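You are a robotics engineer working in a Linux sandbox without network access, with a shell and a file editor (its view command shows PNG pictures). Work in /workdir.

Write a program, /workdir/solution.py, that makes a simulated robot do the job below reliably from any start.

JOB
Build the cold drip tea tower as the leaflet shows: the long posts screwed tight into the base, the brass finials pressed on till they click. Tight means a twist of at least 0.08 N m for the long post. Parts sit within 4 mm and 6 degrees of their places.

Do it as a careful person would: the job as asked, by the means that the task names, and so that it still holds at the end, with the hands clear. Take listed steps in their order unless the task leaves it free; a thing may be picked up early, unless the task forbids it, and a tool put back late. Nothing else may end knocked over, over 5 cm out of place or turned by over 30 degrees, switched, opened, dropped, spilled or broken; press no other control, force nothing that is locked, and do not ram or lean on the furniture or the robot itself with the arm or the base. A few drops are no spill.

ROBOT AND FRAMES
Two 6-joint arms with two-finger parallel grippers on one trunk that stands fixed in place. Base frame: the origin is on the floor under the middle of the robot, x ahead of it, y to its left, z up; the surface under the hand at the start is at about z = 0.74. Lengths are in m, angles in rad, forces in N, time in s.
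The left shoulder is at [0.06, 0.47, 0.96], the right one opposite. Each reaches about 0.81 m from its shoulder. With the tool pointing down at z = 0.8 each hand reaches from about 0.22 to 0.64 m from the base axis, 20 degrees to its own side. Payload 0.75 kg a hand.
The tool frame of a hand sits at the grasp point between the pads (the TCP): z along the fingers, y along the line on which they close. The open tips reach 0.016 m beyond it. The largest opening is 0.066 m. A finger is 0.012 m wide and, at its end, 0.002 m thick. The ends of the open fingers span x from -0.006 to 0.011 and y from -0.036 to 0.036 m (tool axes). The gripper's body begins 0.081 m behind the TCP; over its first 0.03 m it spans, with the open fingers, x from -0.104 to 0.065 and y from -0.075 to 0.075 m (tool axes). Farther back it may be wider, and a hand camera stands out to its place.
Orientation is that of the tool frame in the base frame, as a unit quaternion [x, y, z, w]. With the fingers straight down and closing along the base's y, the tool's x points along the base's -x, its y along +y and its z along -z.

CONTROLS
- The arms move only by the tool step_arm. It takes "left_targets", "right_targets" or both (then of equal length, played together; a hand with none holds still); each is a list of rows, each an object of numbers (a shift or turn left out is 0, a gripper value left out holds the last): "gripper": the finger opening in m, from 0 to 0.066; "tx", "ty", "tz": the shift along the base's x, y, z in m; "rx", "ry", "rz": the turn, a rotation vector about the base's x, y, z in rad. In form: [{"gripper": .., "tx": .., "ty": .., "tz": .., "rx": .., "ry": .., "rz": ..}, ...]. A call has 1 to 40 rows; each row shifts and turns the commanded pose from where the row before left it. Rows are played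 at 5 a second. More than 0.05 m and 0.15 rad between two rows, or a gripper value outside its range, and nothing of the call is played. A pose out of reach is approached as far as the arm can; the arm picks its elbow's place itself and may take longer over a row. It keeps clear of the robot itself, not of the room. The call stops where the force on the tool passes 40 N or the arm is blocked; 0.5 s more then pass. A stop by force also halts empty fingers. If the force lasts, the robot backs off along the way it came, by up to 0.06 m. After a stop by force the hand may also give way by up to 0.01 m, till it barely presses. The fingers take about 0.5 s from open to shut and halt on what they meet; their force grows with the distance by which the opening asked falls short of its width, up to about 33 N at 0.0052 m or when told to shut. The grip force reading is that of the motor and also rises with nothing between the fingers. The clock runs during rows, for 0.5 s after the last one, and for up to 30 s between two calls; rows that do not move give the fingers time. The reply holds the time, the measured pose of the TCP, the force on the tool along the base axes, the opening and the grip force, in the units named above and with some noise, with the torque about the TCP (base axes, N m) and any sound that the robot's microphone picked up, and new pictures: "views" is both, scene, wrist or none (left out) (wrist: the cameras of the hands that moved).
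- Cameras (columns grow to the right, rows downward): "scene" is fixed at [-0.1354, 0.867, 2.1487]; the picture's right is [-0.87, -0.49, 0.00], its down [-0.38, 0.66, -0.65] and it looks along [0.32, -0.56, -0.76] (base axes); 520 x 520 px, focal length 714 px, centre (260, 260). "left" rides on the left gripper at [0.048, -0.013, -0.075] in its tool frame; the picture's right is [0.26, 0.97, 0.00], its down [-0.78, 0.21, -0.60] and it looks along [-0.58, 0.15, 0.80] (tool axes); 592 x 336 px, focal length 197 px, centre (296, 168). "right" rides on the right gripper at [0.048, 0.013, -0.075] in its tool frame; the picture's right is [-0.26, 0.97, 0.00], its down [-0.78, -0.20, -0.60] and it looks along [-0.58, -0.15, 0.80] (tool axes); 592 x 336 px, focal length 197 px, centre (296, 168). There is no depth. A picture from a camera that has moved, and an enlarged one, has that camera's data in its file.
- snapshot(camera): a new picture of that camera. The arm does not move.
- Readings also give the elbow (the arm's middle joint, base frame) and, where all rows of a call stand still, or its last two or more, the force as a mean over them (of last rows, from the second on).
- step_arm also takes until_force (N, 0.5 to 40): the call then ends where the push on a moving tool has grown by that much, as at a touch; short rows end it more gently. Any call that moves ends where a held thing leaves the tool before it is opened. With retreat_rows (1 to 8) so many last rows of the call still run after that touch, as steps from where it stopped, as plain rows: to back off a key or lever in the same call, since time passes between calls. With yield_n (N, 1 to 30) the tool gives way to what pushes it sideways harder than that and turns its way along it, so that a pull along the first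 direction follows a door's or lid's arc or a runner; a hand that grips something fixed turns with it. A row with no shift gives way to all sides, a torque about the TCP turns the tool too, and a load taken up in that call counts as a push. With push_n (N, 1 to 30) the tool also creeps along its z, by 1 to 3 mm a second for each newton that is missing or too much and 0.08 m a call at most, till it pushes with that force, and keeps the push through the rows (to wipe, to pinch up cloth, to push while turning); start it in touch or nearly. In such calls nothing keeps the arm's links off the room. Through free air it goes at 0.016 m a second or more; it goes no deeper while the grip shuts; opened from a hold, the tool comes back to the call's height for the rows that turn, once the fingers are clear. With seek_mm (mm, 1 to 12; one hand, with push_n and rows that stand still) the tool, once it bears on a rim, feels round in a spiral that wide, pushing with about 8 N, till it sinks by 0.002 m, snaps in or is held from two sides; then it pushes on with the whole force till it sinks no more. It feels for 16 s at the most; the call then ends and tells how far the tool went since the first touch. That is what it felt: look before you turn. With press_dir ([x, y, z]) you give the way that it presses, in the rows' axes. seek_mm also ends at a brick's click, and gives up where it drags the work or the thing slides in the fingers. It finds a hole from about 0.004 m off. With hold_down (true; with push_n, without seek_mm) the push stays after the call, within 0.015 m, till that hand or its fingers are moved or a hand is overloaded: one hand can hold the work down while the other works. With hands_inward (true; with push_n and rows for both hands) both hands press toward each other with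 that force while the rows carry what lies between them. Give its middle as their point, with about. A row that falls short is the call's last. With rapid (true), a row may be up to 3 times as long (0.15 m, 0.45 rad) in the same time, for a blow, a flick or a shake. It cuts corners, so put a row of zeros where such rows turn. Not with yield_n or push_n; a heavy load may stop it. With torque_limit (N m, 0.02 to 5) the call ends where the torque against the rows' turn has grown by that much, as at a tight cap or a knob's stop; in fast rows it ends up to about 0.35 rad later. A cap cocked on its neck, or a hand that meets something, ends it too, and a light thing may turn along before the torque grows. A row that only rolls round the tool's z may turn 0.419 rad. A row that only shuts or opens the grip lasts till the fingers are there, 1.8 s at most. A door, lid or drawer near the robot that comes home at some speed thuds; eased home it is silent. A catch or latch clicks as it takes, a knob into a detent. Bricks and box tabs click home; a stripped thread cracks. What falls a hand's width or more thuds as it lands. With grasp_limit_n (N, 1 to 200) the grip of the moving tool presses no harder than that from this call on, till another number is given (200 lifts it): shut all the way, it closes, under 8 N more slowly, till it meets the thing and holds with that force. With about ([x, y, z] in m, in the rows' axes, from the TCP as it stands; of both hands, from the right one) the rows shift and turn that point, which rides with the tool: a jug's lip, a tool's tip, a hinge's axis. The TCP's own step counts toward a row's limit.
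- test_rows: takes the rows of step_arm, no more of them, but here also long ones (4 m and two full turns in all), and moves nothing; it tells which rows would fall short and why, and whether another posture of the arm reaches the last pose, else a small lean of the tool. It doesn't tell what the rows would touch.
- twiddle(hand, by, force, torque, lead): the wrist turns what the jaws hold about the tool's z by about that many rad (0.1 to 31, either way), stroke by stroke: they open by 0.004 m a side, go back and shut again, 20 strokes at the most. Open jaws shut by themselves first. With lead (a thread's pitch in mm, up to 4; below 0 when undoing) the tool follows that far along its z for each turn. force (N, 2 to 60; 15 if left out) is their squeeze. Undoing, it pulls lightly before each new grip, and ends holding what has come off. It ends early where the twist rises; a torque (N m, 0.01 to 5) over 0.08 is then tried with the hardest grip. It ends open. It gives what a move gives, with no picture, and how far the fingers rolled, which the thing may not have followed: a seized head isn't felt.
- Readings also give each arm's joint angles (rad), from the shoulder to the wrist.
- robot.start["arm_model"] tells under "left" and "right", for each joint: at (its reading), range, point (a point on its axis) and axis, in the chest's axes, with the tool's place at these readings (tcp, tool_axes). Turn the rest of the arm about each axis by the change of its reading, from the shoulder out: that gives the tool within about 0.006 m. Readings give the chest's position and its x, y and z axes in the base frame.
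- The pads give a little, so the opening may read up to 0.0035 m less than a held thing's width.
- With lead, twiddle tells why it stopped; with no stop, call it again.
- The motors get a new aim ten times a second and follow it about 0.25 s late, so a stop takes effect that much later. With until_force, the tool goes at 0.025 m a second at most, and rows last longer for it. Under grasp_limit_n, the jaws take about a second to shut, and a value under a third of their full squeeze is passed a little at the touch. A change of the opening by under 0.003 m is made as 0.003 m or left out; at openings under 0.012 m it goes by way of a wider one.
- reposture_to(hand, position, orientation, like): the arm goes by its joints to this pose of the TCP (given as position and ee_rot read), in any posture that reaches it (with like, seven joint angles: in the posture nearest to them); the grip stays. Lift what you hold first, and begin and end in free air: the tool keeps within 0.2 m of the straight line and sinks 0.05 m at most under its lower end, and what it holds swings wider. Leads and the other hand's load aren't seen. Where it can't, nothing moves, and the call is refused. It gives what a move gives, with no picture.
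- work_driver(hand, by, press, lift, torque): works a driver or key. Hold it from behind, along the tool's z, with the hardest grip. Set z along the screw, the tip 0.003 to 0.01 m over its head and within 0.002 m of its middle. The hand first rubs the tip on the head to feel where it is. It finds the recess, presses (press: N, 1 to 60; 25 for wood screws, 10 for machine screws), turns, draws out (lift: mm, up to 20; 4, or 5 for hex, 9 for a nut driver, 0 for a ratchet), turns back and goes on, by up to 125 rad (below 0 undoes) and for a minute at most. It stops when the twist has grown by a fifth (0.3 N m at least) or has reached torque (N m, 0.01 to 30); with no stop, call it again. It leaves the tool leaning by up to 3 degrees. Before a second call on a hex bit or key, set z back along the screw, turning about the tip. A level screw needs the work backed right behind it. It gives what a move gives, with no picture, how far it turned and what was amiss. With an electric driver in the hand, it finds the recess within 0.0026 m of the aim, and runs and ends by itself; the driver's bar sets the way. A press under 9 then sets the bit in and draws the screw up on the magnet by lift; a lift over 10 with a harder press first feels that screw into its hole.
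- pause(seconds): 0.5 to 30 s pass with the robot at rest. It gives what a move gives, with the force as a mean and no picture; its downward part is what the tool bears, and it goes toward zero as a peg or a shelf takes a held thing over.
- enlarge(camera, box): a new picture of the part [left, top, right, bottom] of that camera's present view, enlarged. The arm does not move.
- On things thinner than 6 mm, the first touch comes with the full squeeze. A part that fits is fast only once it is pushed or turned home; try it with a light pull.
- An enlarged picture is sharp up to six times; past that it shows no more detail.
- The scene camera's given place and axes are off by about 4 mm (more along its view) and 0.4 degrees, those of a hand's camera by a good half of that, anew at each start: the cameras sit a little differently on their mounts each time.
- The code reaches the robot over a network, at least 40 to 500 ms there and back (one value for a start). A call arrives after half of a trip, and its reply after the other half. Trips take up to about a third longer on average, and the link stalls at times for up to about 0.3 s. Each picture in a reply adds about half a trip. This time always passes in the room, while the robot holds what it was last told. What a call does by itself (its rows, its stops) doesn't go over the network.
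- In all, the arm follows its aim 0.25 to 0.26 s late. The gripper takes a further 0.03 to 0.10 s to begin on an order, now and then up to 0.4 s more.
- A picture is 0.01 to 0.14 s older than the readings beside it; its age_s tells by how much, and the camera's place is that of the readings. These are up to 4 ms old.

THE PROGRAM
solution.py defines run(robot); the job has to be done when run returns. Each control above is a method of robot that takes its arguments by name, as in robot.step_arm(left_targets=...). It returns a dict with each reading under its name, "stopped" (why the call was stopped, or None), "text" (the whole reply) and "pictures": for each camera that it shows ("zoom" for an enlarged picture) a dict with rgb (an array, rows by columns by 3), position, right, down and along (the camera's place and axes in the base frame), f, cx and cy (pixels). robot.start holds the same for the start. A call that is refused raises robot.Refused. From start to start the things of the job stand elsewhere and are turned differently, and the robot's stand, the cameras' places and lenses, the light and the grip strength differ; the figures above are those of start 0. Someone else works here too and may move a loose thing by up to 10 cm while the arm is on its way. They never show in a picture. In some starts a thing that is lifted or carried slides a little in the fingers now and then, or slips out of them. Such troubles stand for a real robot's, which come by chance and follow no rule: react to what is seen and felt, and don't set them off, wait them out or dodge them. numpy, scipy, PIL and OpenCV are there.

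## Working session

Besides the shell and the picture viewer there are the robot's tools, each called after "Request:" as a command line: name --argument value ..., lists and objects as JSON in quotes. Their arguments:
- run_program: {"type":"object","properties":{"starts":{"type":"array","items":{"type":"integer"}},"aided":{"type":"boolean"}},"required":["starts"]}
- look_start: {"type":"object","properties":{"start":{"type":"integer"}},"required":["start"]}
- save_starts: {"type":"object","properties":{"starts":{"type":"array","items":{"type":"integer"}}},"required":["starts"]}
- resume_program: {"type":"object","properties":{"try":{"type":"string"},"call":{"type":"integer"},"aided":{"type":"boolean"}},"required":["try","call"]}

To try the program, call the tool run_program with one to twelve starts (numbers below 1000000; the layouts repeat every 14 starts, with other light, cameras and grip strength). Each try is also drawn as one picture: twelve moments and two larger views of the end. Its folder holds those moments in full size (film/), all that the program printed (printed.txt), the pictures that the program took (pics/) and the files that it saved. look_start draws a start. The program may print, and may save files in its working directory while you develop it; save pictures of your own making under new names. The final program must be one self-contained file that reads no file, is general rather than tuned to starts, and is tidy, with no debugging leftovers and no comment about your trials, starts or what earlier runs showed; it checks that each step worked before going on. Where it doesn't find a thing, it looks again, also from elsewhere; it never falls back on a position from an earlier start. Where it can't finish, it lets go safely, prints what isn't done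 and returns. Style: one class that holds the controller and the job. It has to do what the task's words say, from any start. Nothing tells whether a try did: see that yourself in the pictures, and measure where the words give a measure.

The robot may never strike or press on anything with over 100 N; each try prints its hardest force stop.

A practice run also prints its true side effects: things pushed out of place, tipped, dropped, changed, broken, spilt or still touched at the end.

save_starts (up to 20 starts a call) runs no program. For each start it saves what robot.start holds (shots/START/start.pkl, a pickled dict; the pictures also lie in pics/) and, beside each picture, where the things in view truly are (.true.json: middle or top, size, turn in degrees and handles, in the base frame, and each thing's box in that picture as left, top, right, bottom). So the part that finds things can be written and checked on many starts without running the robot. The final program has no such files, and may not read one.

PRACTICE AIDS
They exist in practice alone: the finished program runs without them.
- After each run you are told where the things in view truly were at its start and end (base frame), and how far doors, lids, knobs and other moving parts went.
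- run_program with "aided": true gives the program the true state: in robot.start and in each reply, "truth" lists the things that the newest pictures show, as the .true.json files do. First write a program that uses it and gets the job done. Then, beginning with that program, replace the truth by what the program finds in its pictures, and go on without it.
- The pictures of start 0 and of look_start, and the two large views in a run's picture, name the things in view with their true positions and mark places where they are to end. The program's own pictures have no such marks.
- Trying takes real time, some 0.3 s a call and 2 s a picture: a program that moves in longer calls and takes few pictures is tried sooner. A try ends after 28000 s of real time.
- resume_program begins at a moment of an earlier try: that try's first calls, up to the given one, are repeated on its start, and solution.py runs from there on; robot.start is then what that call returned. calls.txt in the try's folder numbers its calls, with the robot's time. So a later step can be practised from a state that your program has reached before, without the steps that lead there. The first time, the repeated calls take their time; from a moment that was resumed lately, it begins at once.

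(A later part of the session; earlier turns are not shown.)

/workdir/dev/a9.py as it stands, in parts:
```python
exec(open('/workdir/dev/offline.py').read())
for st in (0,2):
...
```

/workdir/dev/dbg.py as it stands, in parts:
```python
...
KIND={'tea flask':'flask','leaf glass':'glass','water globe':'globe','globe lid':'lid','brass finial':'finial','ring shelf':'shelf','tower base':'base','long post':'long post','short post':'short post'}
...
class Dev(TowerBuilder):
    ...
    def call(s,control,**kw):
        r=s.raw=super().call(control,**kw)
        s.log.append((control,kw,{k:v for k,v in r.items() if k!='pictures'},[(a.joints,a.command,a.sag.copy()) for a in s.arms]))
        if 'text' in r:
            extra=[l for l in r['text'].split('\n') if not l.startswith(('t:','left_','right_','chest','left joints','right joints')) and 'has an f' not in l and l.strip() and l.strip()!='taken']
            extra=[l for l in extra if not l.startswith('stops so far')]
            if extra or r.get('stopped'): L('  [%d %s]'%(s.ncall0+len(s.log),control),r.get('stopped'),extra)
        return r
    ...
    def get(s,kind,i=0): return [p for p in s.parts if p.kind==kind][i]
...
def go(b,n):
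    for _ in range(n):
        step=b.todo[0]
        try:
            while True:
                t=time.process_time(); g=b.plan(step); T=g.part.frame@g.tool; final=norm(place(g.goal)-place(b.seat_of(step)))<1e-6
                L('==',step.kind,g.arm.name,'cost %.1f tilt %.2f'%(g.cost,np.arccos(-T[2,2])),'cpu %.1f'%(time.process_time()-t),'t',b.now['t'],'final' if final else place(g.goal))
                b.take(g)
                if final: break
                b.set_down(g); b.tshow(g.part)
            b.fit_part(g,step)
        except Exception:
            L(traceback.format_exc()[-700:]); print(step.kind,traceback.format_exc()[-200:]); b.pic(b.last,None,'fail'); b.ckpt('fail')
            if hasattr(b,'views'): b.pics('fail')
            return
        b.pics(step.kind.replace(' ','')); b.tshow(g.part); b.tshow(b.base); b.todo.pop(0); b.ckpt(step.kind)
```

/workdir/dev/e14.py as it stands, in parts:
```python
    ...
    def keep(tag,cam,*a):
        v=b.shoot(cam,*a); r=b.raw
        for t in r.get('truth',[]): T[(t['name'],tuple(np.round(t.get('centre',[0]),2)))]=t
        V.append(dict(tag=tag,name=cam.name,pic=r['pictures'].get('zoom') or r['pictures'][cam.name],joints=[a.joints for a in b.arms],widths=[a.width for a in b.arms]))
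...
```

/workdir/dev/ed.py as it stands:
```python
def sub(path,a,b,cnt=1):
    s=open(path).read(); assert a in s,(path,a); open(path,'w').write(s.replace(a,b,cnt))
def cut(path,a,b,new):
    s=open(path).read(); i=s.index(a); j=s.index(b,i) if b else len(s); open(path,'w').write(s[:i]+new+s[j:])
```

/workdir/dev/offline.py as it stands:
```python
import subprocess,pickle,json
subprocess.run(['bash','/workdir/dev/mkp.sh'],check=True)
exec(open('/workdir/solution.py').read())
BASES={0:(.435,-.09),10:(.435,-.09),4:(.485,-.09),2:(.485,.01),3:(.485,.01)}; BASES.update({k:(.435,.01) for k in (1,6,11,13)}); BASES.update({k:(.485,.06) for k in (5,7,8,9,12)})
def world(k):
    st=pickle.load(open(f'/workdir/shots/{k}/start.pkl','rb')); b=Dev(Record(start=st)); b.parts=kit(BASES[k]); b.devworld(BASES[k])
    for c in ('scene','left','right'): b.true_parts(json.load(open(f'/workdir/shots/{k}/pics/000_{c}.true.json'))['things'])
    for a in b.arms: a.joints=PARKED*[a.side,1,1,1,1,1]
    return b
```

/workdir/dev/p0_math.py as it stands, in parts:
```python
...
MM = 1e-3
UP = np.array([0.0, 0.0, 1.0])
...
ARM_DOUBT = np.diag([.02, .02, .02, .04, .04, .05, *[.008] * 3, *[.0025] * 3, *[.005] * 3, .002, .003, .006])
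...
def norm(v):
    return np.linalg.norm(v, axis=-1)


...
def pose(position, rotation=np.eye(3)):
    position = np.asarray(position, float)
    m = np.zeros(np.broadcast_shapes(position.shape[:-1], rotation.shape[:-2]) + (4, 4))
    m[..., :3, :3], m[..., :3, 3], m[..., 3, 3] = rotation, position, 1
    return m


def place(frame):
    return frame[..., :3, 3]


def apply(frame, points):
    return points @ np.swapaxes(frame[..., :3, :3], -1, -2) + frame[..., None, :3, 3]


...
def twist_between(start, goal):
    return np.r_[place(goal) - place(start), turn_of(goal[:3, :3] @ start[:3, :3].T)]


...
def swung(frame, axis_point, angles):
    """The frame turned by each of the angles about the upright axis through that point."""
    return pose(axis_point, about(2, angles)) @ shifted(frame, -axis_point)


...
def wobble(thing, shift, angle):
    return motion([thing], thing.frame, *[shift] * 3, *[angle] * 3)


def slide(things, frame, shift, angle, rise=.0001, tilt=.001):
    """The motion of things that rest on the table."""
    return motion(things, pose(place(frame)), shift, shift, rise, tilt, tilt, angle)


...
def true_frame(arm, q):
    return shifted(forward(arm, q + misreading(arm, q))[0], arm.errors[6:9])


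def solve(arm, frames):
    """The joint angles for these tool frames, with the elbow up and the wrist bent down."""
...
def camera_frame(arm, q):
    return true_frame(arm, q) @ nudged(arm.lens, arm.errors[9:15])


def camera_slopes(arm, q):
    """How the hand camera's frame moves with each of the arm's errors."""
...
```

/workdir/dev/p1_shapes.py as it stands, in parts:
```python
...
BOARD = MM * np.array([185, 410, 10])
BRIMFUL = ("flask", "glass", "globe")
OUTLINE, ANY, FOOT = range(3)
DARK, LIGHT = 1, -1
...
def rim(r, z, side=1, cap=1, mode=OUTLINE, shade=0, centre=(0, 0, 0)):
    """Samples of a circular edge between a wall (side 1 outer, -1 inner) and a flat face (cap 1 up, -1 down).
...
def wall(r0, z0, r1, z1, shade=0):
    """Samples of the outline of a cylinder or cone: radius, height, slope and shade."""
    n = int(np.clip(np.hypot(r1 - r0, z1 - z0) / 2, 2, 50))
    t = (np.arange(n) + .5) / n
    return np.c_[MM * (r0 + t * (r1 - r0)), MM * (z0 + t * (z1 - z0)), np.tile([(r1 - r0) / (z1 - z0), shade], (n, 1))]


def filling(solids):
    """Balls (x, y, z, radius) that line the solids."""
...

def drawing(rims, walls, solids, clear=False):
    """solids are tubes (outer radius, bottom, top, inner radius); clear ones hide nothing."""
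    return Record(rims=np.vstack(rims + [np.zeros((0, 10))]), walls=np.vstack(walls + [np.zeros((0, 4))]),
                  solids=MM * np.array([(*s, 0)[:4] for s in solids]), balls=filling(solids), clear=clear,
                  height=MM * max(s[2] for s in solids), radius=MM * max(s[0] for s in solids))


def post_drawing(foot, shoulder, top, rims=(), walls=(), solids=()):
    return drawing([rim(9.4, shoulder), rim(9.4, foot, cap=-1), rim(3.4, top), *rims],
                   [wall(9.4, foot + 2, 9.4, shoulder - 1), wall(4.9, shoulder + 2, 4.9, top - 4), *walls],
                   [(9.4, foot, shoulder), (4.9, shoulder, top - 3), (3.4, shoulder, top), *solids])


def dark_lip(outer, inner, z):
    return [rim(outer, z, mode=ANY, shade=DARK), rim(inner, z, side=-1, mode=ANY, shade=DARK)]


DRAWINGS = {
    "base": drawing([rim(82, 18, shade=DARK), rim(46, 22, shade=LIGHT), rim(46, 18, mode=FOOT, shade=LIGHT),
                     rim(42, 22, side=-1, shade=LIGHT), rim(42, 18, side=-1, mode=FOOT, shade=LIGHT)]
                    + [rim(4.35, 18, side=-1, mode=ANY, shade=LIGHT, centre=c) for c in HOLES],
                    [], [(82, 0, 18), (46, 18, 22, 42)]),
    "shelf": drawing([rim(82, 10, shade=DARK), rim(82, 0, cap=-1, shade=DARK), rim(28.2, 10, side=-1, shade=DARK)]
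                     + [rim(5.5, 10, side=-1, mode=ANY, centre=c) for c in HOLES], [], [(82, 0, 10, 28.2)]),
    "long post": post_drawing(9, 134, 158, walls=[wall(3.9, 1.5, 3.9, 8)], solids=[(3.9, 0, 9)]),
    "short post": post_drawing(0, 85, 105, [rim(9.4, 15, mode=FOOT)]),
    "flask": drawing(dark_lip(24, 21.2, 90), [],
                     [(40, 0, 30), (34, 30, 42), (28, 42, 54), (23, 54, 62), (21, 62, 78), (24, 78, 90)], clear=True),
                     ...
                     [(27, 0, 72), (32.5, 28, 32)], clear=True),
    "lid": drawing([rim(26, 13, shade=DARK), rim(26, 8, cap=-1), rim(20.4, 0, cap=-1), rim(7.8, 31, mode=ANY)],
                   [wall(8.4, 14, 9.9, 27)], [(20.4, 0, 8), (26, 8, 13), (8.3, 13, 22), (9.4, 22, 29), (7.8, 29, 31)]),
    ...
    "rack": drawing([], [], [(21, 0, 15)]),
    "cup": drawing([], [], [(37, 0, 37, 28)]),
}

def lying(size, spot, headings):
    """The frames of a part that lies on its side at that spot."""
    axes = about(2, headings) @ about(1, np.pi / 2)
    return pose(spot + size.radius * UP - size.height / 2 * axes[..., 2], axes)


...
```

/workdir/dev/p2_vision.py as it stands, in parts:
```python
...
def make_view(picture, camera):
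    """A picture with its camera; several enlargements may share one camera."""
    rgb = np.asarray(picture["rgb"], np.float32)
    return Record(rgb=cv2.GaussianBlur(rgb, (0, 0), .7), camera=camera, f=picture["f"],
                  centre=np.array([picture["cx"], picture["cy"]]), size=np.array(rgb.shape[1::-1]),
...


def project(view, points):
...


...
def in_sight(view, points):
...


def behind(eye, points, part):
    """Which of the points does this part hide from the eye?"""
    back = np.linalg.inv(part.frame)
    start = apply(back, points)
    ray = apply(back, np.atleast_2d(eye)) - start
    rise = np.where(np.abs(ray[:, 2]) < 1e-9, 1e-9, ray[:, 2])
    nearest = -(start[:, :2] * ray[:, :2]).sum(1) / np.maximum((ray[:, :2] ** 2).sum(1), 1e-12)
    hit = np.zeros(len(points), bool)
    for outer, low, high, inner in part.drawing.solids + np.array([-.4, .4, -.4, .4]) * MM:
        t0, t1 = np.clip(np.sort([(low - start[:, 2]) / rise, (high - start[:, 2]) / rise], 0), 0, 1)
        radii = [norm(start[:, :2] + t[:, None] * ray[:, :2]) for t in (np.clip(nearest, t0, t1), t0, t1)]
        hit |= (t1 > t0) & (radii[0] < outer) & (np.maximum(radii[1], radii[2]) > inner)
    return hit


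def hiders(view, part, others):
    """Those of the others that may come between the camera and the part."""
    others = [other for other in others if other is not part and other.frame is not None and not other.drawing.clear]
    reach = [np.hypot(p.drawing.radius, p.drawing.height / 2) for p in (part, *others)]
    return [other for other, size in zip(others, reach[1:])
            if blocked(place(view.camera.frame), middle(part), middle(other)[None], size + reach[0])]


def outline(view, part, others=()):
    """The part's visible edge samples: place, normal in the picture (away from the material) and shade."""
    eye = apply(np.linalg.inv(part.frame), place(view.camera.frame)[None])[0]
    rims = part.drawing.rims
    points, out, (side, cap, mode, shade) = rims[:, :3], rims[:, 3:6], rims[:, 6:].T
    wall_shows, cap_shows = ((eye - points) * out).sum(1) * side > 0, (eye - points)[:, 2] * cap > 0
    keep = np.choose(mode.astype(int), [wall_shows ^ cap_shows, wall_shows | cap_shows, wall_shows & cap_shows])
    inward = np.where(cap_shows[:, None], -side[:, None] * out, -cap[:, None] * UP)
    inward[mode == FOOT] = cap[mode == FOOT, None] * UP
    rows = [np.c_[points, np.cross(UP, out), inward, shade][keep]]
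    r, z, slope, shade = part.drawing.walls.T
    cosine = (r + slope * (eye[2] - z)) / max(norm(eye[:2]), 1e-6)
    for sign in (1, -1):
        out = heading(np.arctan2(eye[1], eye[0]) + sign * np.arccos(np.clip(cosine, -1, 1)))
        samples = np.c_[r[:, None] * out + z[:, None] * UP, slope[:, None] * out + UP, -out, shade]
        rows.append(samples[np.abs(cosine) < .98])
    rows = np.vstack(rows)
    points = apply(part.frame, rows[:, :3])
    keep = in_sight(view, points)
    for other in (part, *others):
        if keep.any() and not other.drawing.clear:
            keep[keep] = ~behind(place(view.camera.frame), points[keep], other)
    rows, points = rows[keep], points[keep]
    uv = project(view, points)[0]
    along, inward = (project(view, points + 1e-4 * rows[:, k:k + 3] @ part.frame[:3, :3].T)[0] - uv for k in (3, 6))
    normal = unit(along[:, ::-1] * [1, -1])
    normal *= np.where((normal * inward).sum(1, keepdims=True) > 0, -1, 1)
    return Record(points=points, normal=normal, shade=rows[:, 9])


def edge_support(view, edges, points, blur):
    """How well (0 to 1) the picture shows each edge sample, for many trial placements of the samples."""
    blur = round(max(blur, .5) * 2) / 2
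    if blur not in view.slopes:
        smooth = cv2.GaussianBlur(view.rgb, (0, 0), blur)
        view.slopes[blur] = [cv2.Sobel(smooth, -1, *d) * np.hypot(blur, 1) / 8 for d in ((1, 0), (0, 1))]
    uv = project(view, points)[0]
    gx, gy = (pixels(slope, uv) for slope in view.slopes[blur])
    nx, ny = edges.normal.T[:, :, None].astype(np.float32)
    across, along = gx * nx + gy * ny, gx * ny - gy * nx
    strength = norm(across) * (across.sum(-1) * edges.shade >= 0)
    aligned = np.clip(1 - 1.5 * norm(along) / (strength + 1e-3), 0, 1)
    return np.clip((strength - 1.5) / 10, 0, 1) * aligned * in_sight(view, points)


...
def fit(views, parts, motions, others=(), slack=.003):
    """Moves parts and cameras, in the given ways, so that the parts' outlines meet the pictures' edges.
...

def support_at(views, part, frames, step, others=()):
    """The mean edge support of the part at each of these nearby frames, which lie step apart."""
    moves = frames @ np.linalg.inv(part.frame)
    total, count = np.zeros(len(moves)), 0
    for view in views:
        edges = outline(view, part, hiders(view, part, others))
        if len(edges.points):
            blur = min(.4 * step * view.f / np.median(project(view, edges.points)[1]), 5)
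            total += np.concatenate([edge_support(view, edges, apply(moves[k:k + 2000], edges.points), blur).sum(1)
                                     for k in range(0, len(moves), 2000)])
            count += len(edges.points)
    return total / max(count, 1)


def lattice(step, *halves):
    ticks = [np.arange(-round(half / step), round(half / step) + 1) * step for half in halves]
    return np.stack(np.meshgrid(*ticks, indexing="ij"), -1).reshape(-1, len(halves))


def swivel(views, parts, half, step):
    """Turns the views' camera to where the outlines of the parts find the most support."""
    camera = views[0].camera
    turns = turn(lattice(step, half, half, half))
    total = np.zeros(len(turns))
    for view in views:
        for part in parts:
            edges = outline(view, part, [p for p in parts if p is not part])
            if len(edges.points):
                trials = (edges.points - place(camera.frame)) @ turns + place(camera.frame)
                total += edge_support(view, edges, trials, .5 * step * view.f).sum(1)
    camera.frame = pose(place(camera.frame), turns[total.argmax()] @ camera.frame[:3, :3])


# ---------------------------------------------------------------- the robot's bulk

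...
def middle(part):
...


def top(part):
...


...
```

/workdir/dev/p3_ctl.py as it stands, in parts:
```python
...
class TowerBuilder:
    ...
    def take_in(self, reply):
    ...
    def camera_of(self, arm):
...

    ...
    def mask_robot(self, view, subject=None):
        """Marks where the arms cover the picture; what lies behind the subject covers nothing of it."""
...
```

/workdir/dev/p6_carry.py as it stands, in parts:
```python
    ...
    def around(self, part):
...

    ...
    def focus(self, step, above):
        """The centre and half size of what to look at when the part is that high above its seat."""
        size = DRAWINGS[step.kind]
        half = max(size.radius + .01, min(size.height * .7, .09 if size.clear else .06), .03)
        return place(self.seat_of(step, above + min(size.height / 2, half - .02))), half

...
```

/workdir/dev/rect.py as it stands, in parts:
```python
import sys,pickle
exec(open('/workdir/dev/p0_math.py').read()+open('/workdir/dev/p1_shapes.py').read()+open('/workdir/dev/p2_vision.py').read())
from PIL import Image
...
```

View /tmp/m.png

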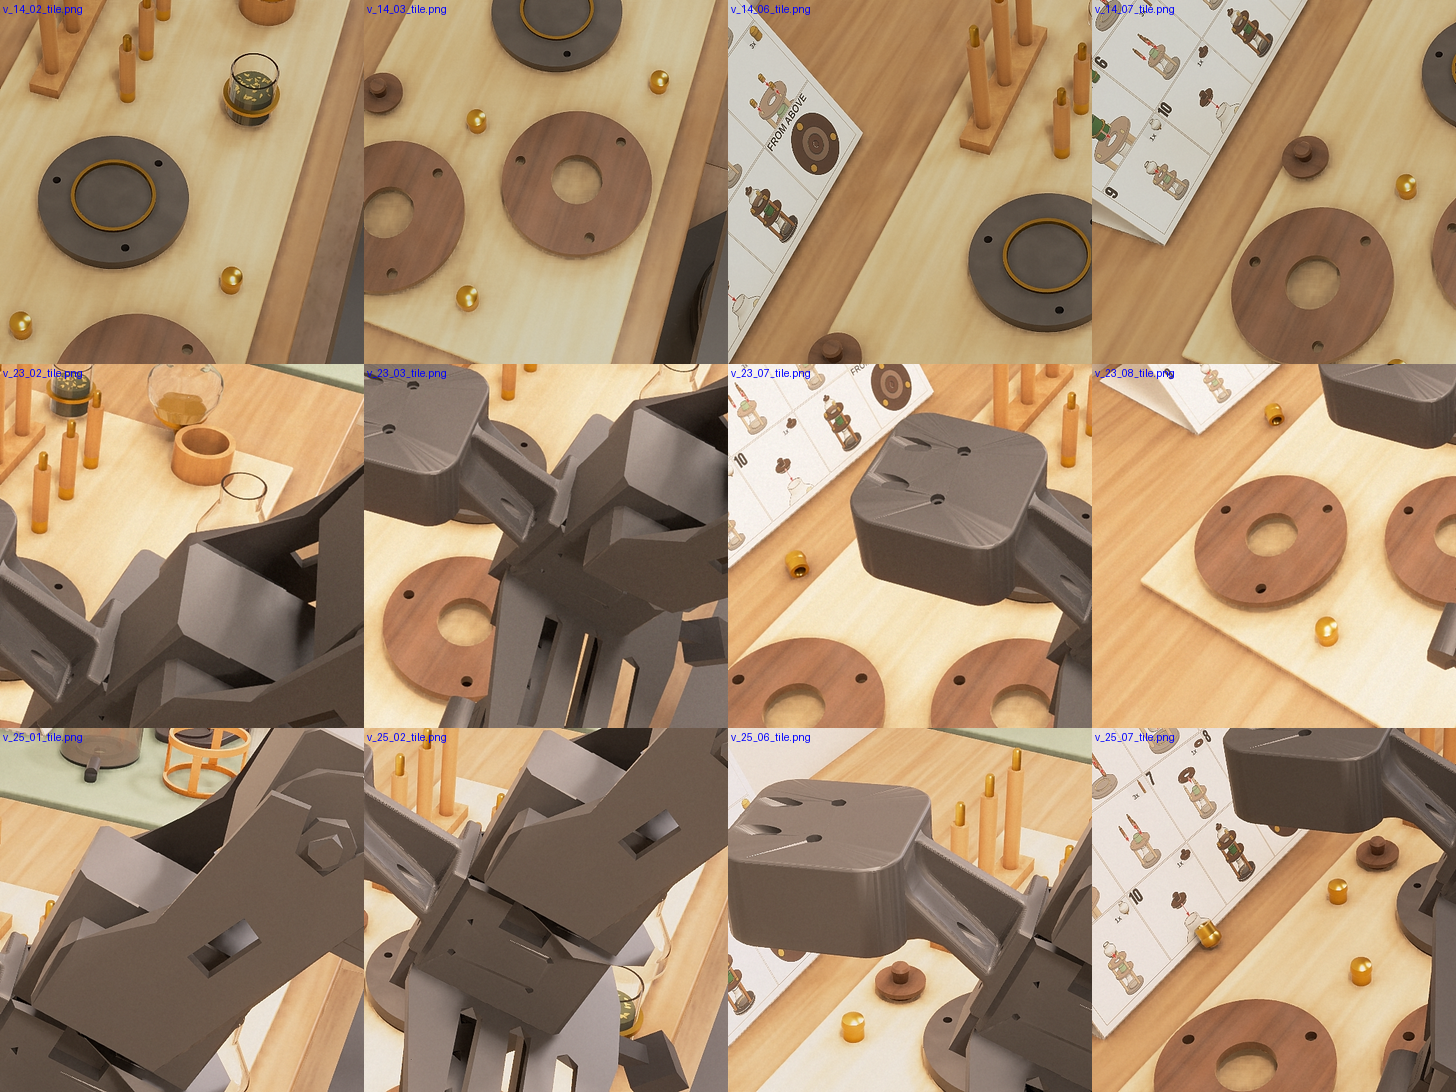

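View /tmp/m2.png

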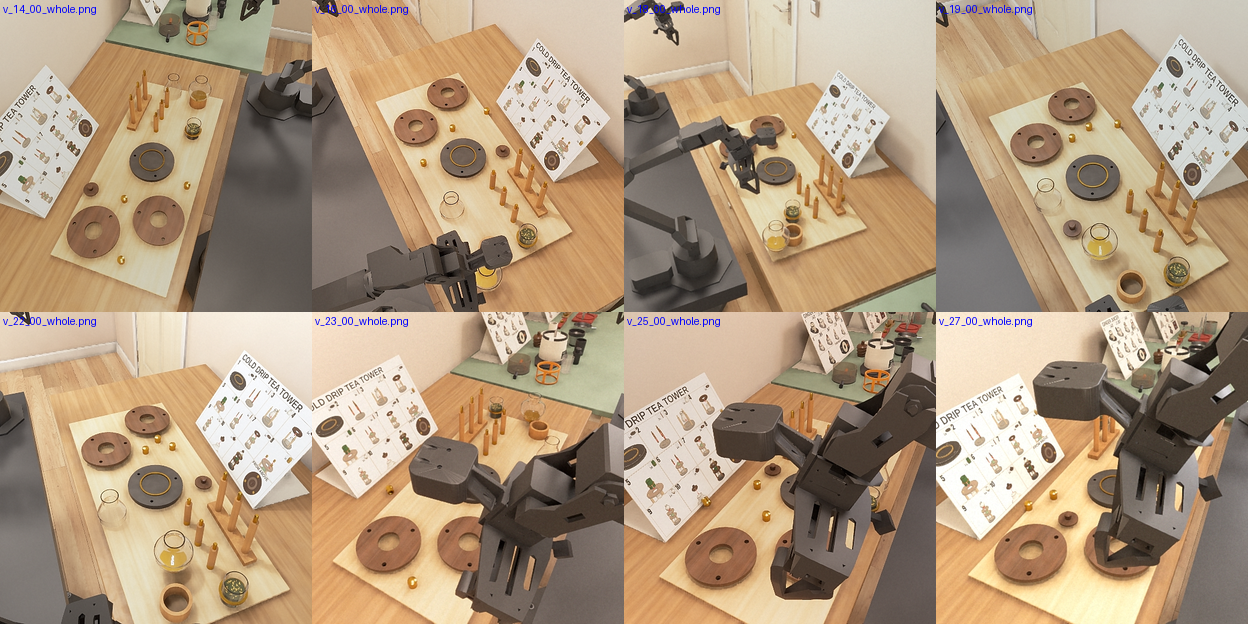

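```bash
cd /workdir/dev
python3 - <<'EOF'
from ed import *
cut('p1_shapes.py','def drawing(','def post_drawing','''def drawing(rims, walls, opaque, clear=()):
    """The opaque and the clear solids are tubes: outer radius, bottom, top and inner radius."""
    solids = [(*solid, 0)[:4] for solid in (*opaque, *clear)]
    return Record(rims=np.vstack(rims + [np.zeros((0, 10))]), walls=np.vstack(walls + [np.zeros((0, 4))]),
                  solids=MM * np.array(solids), opaque=len(opaque), balls=filling(solids),
                  height=MM * max(s[2] for s in solids), radius=MM * max(s[0] for s in solids))


''')
cut('p1_shapes.py','    "flask": drawing','    "lid": drawing','''    "flask": drawing(dark_lip(24, 21.2, 90), [], [],
                     [(40, 0, 30), (34, 30, 42), (28, 42, 54), (23, 54, 62), (21, 62, 78), (24, 78, 90)]),
    "globe": drawing(dark_lip(24, 21.2, 126), [], [],
                     [(14, 0, 20), (36, 20, 40), (46, 40, 85), (40, 85, 95), (31, 95, 103), (24, 103, 126)]),
    "glass": drawing([rim(32.5, 32), rim(32.5, 28, cap=-1), rim(23.5, 44, shade=DARK), rim(23.5, 4, cap=-1, shade=DARK)],
                     [wall(23.5, 5, 23.5, 43, shade=DARK)], [(23.5, 4, 44), (32.5, 28, 32, 27)], [(27, 0, 72)]),
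''')
sub('p1_shapes.py','''    "cup": drawing([], [], [(37, 0, 37, 28)]),''','''    "stand": drawing([], [], [(75, 0, 12)]),
    "cup": drawing([rim(37, 37), rim(28, 37, side=-1, mode=ANY), rim(37, 0, cap=-1)], [wall(37, 2, 37, 35)], [(37, 0, 37, 28)]),''')
sub('p1_shapes.py','def lying(','''def new_part(kind, frame=None):
    return Record(kind=kind, drawing=DRAWINGS[kind], frame=frame, seated=False, seen=0, match=0.0)


def lying(''')
sub('p2_vision.py','in part.drawing.solids + np.array','in part.drawing.solids[:part.drawing.opaque] + np.array')
sub('p2_vision.py','and not other.drawing.clear]','and other.drawing.opaque]')
sub('p2_vision.py','if keep.any() and not other.drawing.clear:','if keep.any():')
sub('p6_carry.py','.09 if size.clear else .06','.06 if size.opaque else .09')
sub('p2_vision.py','''    return np.clip((strength - 1.5) / 10, 0, 1) * aligned * in_sight(view, points)''','''    visible = in_sight(view, points)
    return (np.clip((strength - 1.5) / 10, 0, 1) * aligned * visible).sum(1), visible.sum(1)''')
sub('p2_vision.py','''"""How well (0 to 1) the picture shows each edge sample, for many trial placements of the samples."""''','''"""For many trial placements of the edge samples: how many of them the picture bears out, and how many it has in sight."""''')
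sub('p2_vision.py','edge_support(view, edges, trials, .5 * step * view.f).sum(1)','edge_support(view, edges, trials, .5 * step * view.f)[0]')
cut('p2_vision.py','def support_at','def lattice','''def support_at(views, part, frames, step, others=()):
    """The share of the part's outline that the views bear out at each of these nearby frames, which lie step apart."""
    moves = frames @ np.linalg.inv(part.frame)
    tally = np.zeros((2, len(moves)))
    for view in views:
        edges = outline(view, part, hiders(view, part, others))
        if len(edges.points):
            if len(moves) > 50:
                edges = Record(**{name: values[::len(edges.points) // 70 + 1] for name, values in vars(edges).items()})
            blur = min(.4 * step * view.f / np.median(project(view, edges.points)[1]), 5)
            tally += np.hstack([edge_support(view, edges, apply(moves[k:k + 2000], edges.points), blur)
                                for k in range(0, len(moves), 2000)])
    return tally[0] / (tally[1] + 8)


def best_views(views, part, count):
    """The views that show the part largest."""
    points = np.array([place(part.frame), middle(part), top(part)])
    merits = [in_sight(view, points).mean() * view.f / max(project(view, points)[1][1], .05) for view in views]
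    return [views[k] for k in np.argsort(merits)[::-1][:count] if merits[k] > 0]


def scan(views, part, frames, step, others):
    """The support at like frames spread over the table, taken patch by patch since the outline changes."""
    patches = np.unique(np.floor(place(frames)[:, :2] / .09), axis=0, return_inverse=True)[1].ravel()
    support = np.zeros(len(frames))
    for patch in range(patches.max() + 1):
        inside = frames[patches == patch]
        part.frame = inside.mean(0)
        support[patches == patch] = support_at(best_views(views, part, 3), part, inside, step, others)
    return support


''')
EOF
cat > p8_survey.py <<'EOF'

    # ------------------------------------------------------------ finding things

    def overview(self):
        """The scene camera's picture at twice its size."""
        width, height = self.optics["scene"].size // 2
        tiles = [[self.call("enlarge", camera="scene", box=[int(x), int(y), int(x + width), int(y + height)])["pictures"]["zoom"]
                  for x in (0, width)] for y in (0, height)]
        view = make_view({**tiles[0][0], "rgb": np.vstack([np.hstack([tile["rgb"] for tile in row]) for row in tiles])}, self.scene)
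        self.mask_robot(view)
        return view

    def surface(self, points):
        """The points brought down onto the board or, beside it, onto the table."""
        beside = (np.abs(points - self.board)[..., :2] > BOARD[:2]).any(-1)
        return points * [1, 1, 0] + (self.board[2] - BOARD[2] * beside)[..., None] * UP

    def refine(self, views, part, rise):
        """Fits a roughly placed part to the views, and tells how well they bear it out."""
        views, others = best_views(views, part, 5), self.around(part)
        if part.kind in ("base", "shelf"):
            frames = swung(part.frame, place(part.frame), np.arange(-1, 1.1, .05))
            fit(views, [part], [slide([part], part.frame, .003, 0, rise)], others, slack=.004)
            frames = swung(part.frame, place(part.frame), np.arange(-1.05, 1.05, .05))
            part.frame = frames[support_at(views, part, frames, .002, others).argmax()]
        fit(views, [part], [slide([part], part.frame, .003, .03, rise)], others, slack=.004)
        return support_at(views, part, part.frame[None], .001, others)[0]

    def find(self, parts, views, area):
        """Searches the area for these like parts, as they stand."""
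        probe, step = new_part(parts[0].kind), .004
        spots = self.surface(area[0] + lattice(step, *area[1], 0)) + RAISED.get(probe.kind, 0) * UP
        for other in self.around(probe):
            if other.kind not in ("rack", "stand", "cup"):
                spots = spots[norm((spots - middle(other))[:, :2]) > .7 * (other.drawing.radius + probe.drawing.radius)]
        support = scan(views, probe, pose(spots), step, self.around(probe))
        found = []
        for _ in range(len(parts) + 3):
            probe.frame = pose(spots[support.argmax()])
            coarse = support.max()
            support[norm(spots - place(probe.frame)) < 1.5 * probe.drawing.radius] = 0
            found.append((self.refine(views, probe, .006 if len(views) > 1 else .0001), probe.frame, coarse, probe.match, probe.seen))
        found.sort(key=lambda entry: -entry[0])
        for part, entry in zip(parts, found):
            part.frame = entry[1]
        return found

    # ------------------------------------------------------------ calibrating

    def calibrate(self, views, parts, motions, slack):
        """Sharpens the arms' error models by fitting the parts' outlines to these views."""
        cameras = [view.camera for view in views if view.camera is not self.scene]
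        arms = [arm for arm in self.arms if any(camera.arm is arm for camera in cameras)]
        errors = [[(camera, camera_slopes(arm, camera.joints) @ arm.doubt) for camera in cameras if camera.arm is arm] for arm in arms]
        for camera in cameras:
            camera.frame = camera_frame(camera.arm, camera.joints)
        amounts, doubt = fit(views, parts, errors + motions + [wobble(camera, .0005, .0015) for camera in cameras], slack=slack)
        for k, arm in enumerate(arms):
            own = slice(k * len(ARM_DOUBT), (k + 1) * len(ARM_DOUBT))
            arm.errors, arm.doubt = arm.errors + arm.doubt @ amounts[own], arm.doubt @ np.linalg.cholesky(doubt[own, own])
        self.take_in(self.now)

    def sight(self, arm, view, parts):
        """Takes one picture of the hand's camera into the arm's error model, if it shows the parts."""
        camera, before = view.camera, (arm.errors, arm.doubt)
        guess = camera.frame = camera_frame(arm, camera.joints)
        slopes = camera_slopes(arm, camera.joints) @ arm.doubt
        half = np.clip(2.5 * norm(slopes[3:]).max(), .03, .13)
        swivel([view], parts, half, half / 7)
        spread = slopes @ slopes.T + np.diag(np.repeat([.004, .01], 3)) ** 2
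        arm.errors = arm.errors + arm.doubt @ slopes.T @ np.linalg.solve(spread, twist_between(guess, camera.frame))
        self.calibrate([view], parts, [wobble(camera, .001, .003)], .012)
        seen = sum(part.seen for part in parts)
        if seen > 60 and sum(part.seen * part.match for part in parts) > .5 * seen:
            return True
        arm.errors, arm.doubt = before
        return False
EOF
sed -i '/frames = swung(part.frame, place(part.frame), np.arange(-1, 1.1, .05))/d' p8_survey.py
python3 - <<'EOF'
from ed import *
sub('p1_shapes.py','BRIMFUL =','TABLE = .74\nRAISED = {"shelf": .012, "long post": .007}\nBRIMFUL =')
EOF
cat > vdata.py <<'EOF'
exec(open('/workdir/dev/offline.py').read())
import sys,glob
def load(st,run='023'):
    V=pickle.load(open(f'/workdir/runs/{run}_start{st}/V.pkl','rb')); b=Dev(Record(start=V['start'])); views=[]
    W=V['views'][0]['pic']; big=cv2.resize(W['rgb'],None,fx=2,fy=2,interpolation=cv2.INTER_LINEAR)
    def mk(v,pic):
        for a,q,w in zip(b.arms,v['joints'],v['widths']): a.joints=q; a.width=w; a.frame=true_frame(a,q)
        cam=b.scene if v['name']=='scene' else b.camera_of(b.left if v['name']=='left' else b.right)
        view=make_view(pic,cam); b.mask_robot(view); view.tag=v['tag']; return view
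    for v in V['views'][1:9]:
        p=v['pic']; s=2*W['f']/p['f']; M=np.array([[s,0,2*W['cx']-s*p['cx']+.5*s-.5],[0,s,2*W['cy']-s*p['cy']+.5*s-.5]])
        cv2.warpAffine(cv2.GaussianBlur(p['rgb'],(0,0),.5),M,big.shape[1::-1],dst=big,borderMode=cv2.BORDER_TRANSPARENT)
    scene=mk(V['views'][0],dict(W,rgb=big,f=2*W['f'],cx=2*W['cx'],cy=2*W['cy']))
    b.T=[t for t in V['truth'] if t['name'] in KIND]
    return b,scene,[mk(v,v['pic']) for v in V['views'][9:]]
def err(b,kind,frame):
    m=place(frame)+frame[:3,2]*DRAWINGS[kind].height/2; T=[np.array(t['centre']) for t in b.T if KIND[t['name']]==kind]
    return min((m-t for t in T),key=norm)*1e3 if T else m*1e3
def report(b,kind,found): print('  %-10s'%kind,' | '.join('%.2f c%.2f m%.2f n%d e%.0f'%(f[0],f[2],f[3],f[4],norm(err(b,kind,f[1]))) for f in found))
EOF
cat > t_find.py <<'EOF'
exec(open('/workdir/dev/vdata.py').read())
for st in sys.argv[1:]:
    b,scene,views=load(st); t=time.process_time(); print('start',st)
    b.board=np.array([.47,0,.75]); b.parts=[new_part(k) for k in ['base']+['shelf']*2+['long post']*3+['short post']*3]; b.base=b.parts[0]
    report(b,'base',b.find([b.base],[scene],(b.board,(.16,.3)))); b.board=place(b.base.frame)*[1,1,0]+.75*UP
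    for k in('shelf','long post','short post'): report(b,k,b.find([p for p in b.parts if p.kind==k],[scene],(b.board,BOARD[:2])))
    print('  cpu %.1f'%(time.process_time()-t))
EOF
export OMP_NUM_THREADS=1; python3 t_find.py 14 16 18 19 22 23
```

```text
start 14
  base       0.71 c0.54 m0.73 n272 e1 | 0.27 c0.26 m0.25 n276 e318 | 0.25 c0.22 m0.24 n275 e225 | 0.10 c0.13 m0.14 n272 e221
  shelf      0.75 c0.68 m0.89 n169 e3 | 0.72 c0.61 m0.89 n168 e2 | 0.12 c0.12 m0.19 n169 e485 | 0.12 c0.14 m0.14 n170 e555 | 0.09 c0.13 m0.16 n169 e392
  long post  0.79 c0.66 m0.99 n140 e3 | 0.63 c0.56 m0.79 n140 e3 | 0.63 c0.52 m0.81 n140 e13 | 0.59 c0.52 m0.79 n140 e2 | 0.56 c0.48 m0.54 n140 e110 | 0.55 c0.47 m0.70 n140 e23
  short post 0.76 c0.70 m1.00 n43 e127 | 0.74 c0.67 m1.00 n43 e141 | 0.72 c0.66 m1.00 n43 e113 | 0.12 c0.73 m0.28 n86 e89 | 0.06 c0.71 m0.16 n83 e102 | 0.02 c0.68 m0.08 n83 e117
  cpu 2.2
start 16
  base       0.71 c0.74 m0.71 n271 e19 | 0.29 c0.25 m0.27 n271 e222 | 0.28 c0.23 m0.28 n270 e300 | 0.11 c0.15 m0.10 n271 e120
  shelf      0.63 c0.60 m0.64 n170 e20 | 0.60 c0.53 m0.65 n170 e23 | 0.20 c0.18 m0.25 n73 e604 | 0.11 c0.17 m0.22 n167 e531 | 0.09 c0.14 m0.21 n169 e391
  long post  0.67 c0.56 m0.91 n141 e18 | 0.62 c0.53 m0.95 n140 e17 | 0.54 c0.44 m0.73 n141 e7 | 0.52 c0.44 m0.56 n140 e132 | 0.47 c0.43 m0.59 n140 e115 | 0.00 c0.46 m0.00 n0 e335
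  short post 0.73 c0.53 m1.00 n42 e98 | 0.72 c0.52 m1.00 n43 e107 | 0.72 c0.60 m0.98 n42 e109 | 0.71 c0.64 m0.94 n127 e17 | 0.67 c0.59 m0.91 n127 e15 | 0.66 c0.55 m0.91 n127 e16
  cpu 2.0
start 18
  base       0.70 c0.64 m0.70 n264 e12 | 0.34 c0.28 m0.39 n208 e307 | 0.11 c0.13 m0.10 n127 e145 | 0.10 c0.15 m0.20 n182 e181
  shelf      0.61 c0.51 m0.66 n122 e18 | 0.15 c0.20 m0.25 n169 e571 | 0.11 c0.14 m0.20 n169 e444 | 0.00 c0.15 m0.00 n0 e251 | 0.00 c0.14 m0.00 n0 e93
  long post  0.75 c0.63 m0.96 n140 e12 | 0.68 c0.57 m0.93 n140 e11 | 0.66 c0.55 m0.86 n140 e7 | 0.61 c0.49 m0.79 n140 e24 | 0.54 c0.49 m0.61 n140 e113 | 0.53 c0.50 m0.67 n140 e15
  short post 0.79 c0.56 m0.98 n85 e105 | 0.76 c0.54 m1.00 n88 e97 | 0.75 c0.68 m0.94 n127 e11 | 0.74 c0.66 m0.94 n127 e10 | 0.73 c0.62 m0.93 n127 e10 | 0.66 c0.57 m0.94 n48 e136
  cpu 1.6
start 19
  base       0.71 c0.80 m0.72 n271 e10 | 0.29 c0.26 m0.27 n271 e217 | 0.28 c0.18 m0.29 n273 e226 | 0.08 c0.15 m0.11 n263 e348
  shelf      0.64 c0.56 m0.76 n169 e11 | 0.62 c0.55 m0.74 n169 e10 | 0.15 c0.17 m0.20 n128 e607 | 0.10 c0.14 m0.19 n169 e475 | 0.07 c0.13 m0.16 n101 e548
  long post  0.65 c0.52 m0.86 n140 e8 | 0.61 c0.50 m0.93 n140 e8 | 0.58 c0.44 m0.89 n140 e8 | 0.49 c0.47 m0.64 n140 e17 | 0.47 c0.43 m0.42 n140 e120 | 0.47 c0.42 m0.51 n140 e101
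  short post 0.73 c0.64 m0.94 n127 e9 | 0.69 c0.55 m0.87 n127 e9 | 0.67 c0.58 m0.89 n127 e9 | 0.49 c0.54 m0.86 n51 e133 | 0.30 c0.53 m0.40 n127 e129 | 0.05 c0.60 m0.14 n81 e136
  cpu 2.0
start 22
  base       0.68 c0.75 m0.71 n272 e10 | 0.30 c0.23 m0.27 n271 e220 | 0.22 c0.20 m0.19 n274 e235 | 0.13 c0.21 m0.13 n201 e371
  shelf      0.63 c0.54 m0.71 n170 e11 | 0.61 c0.50 m0.70 n169 e13 | 0.16 c0.20 m0.15 n150 e631 | 0.15 c0.19 m0.26 n105 e578 | 0.11 c0.14 m0.15 n169 e448
  long post  0.66 c0.53 m0.93 n140 e10 | 0.60 c0.48 m0.93 n140 e10 | 0.59 c0.44 m0.97 n140 e10 | 0.52 c0.44 m0.70 n140 e22 | 0.49 c0.46 m0.56 n140 e107 | 0.38 c0.43 m0.39 n140 e126
  short post 0.76 c0.65 m0.94 n127 e9 | 0.69 c0.59 m0.93 n127 e9 | 0.69 c0.57 m0.95 n44 e118 | 0.68 c0.59 m0.89 n126 e9 | 0.50 c0.53 m0.95 n43 e115 | 0.04 c0.56 m0.16 n83 e128
  cpu 2.0
start 23
  base       0.22 c0.16 m0.23 n210 e213 | 0.15 c0.14 m0.20 n167 e370 | 0.12 c0.13 m0.19 n270 e354 | 0.11 c0.13 m0.12 n193 e221
  shelf      0.47 c0.67 m0.35 n169 e13 | 0.12 c0.10 m0.23 n153 e430 | 0.10 c0.13 m0.18 n114 e160 | 0.06 c0.08 m0.14 n133 e132 | 0.00 c0.24 m0.00 n0 e217
  long post  0.48 c0.50 m0.38 n130 e130 | 0.46 c0.42 m0.62 n132 e96 | 0.44 c0.42 m0.47 n139 e102 | 0.42 c0.45 m0.57 n129 e90 | 0.24 c0.54 m0.27 n112 e162 | 0.19 c0.43 m0.18 n106 e183
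  short post 0.71 c0.54 m1.00 n32 e4 | 0.53 c0.35 m0.72 n95 e17 | 0.39 c0.37 m0.56 n39 e38 | 0.30 c0.47 m0.39 n44 e87 | 0.29 c0.38 m0.35 n54 e76 | 0.18 c0.39 m0.14 n59 e22
  cpu 1.4
```

```bash
cd /workdir; ls dev; wc -l dev/p*.py dev/dbg.py
```

```text
a1.py
a10.py
a11.py
a2.py
a3.py
a4.py
a5.py
a6.py
a7.py
a8.py
a9.py
dbg.py
dv.py
e1.py
e10.py
e11.py
e12.py
e13.py
e14.py
e2.py
e3.py
e4.py
e5.py
e6.py
e7.py
e8.py
e9.py
ed.py
kin.py
last.sh
lib0.py
mk.sh
mkp.sh
mont.py
offline.py
old
p0_math.py
p1_shapes.py
p2_vision.py
p3_ctl.py
p4_plan.py
p5_grasp.py
p6_carry.py
p7_job.py
p8_survey.py
pnp.py
rect.py
t_cal.py
t_find.py
t_grasp.py
t_kin.py
t_kin2.py
tab.py
vdata.py
  252 dev/p0_math.py
  129 dev/p1_shapes.py
  298 dev/p2_vision.py
  175 dev/p3_ctl.py
  142 dev/p4_plan.py
   89 dev/p5_grasp.py
  265 dev/p6_carry.py
   24 dev/p7_job.py
   76 dev/p8_survey.py
   61 dev/pnp.py
  111 dev/dbg.py
 1622 total
```

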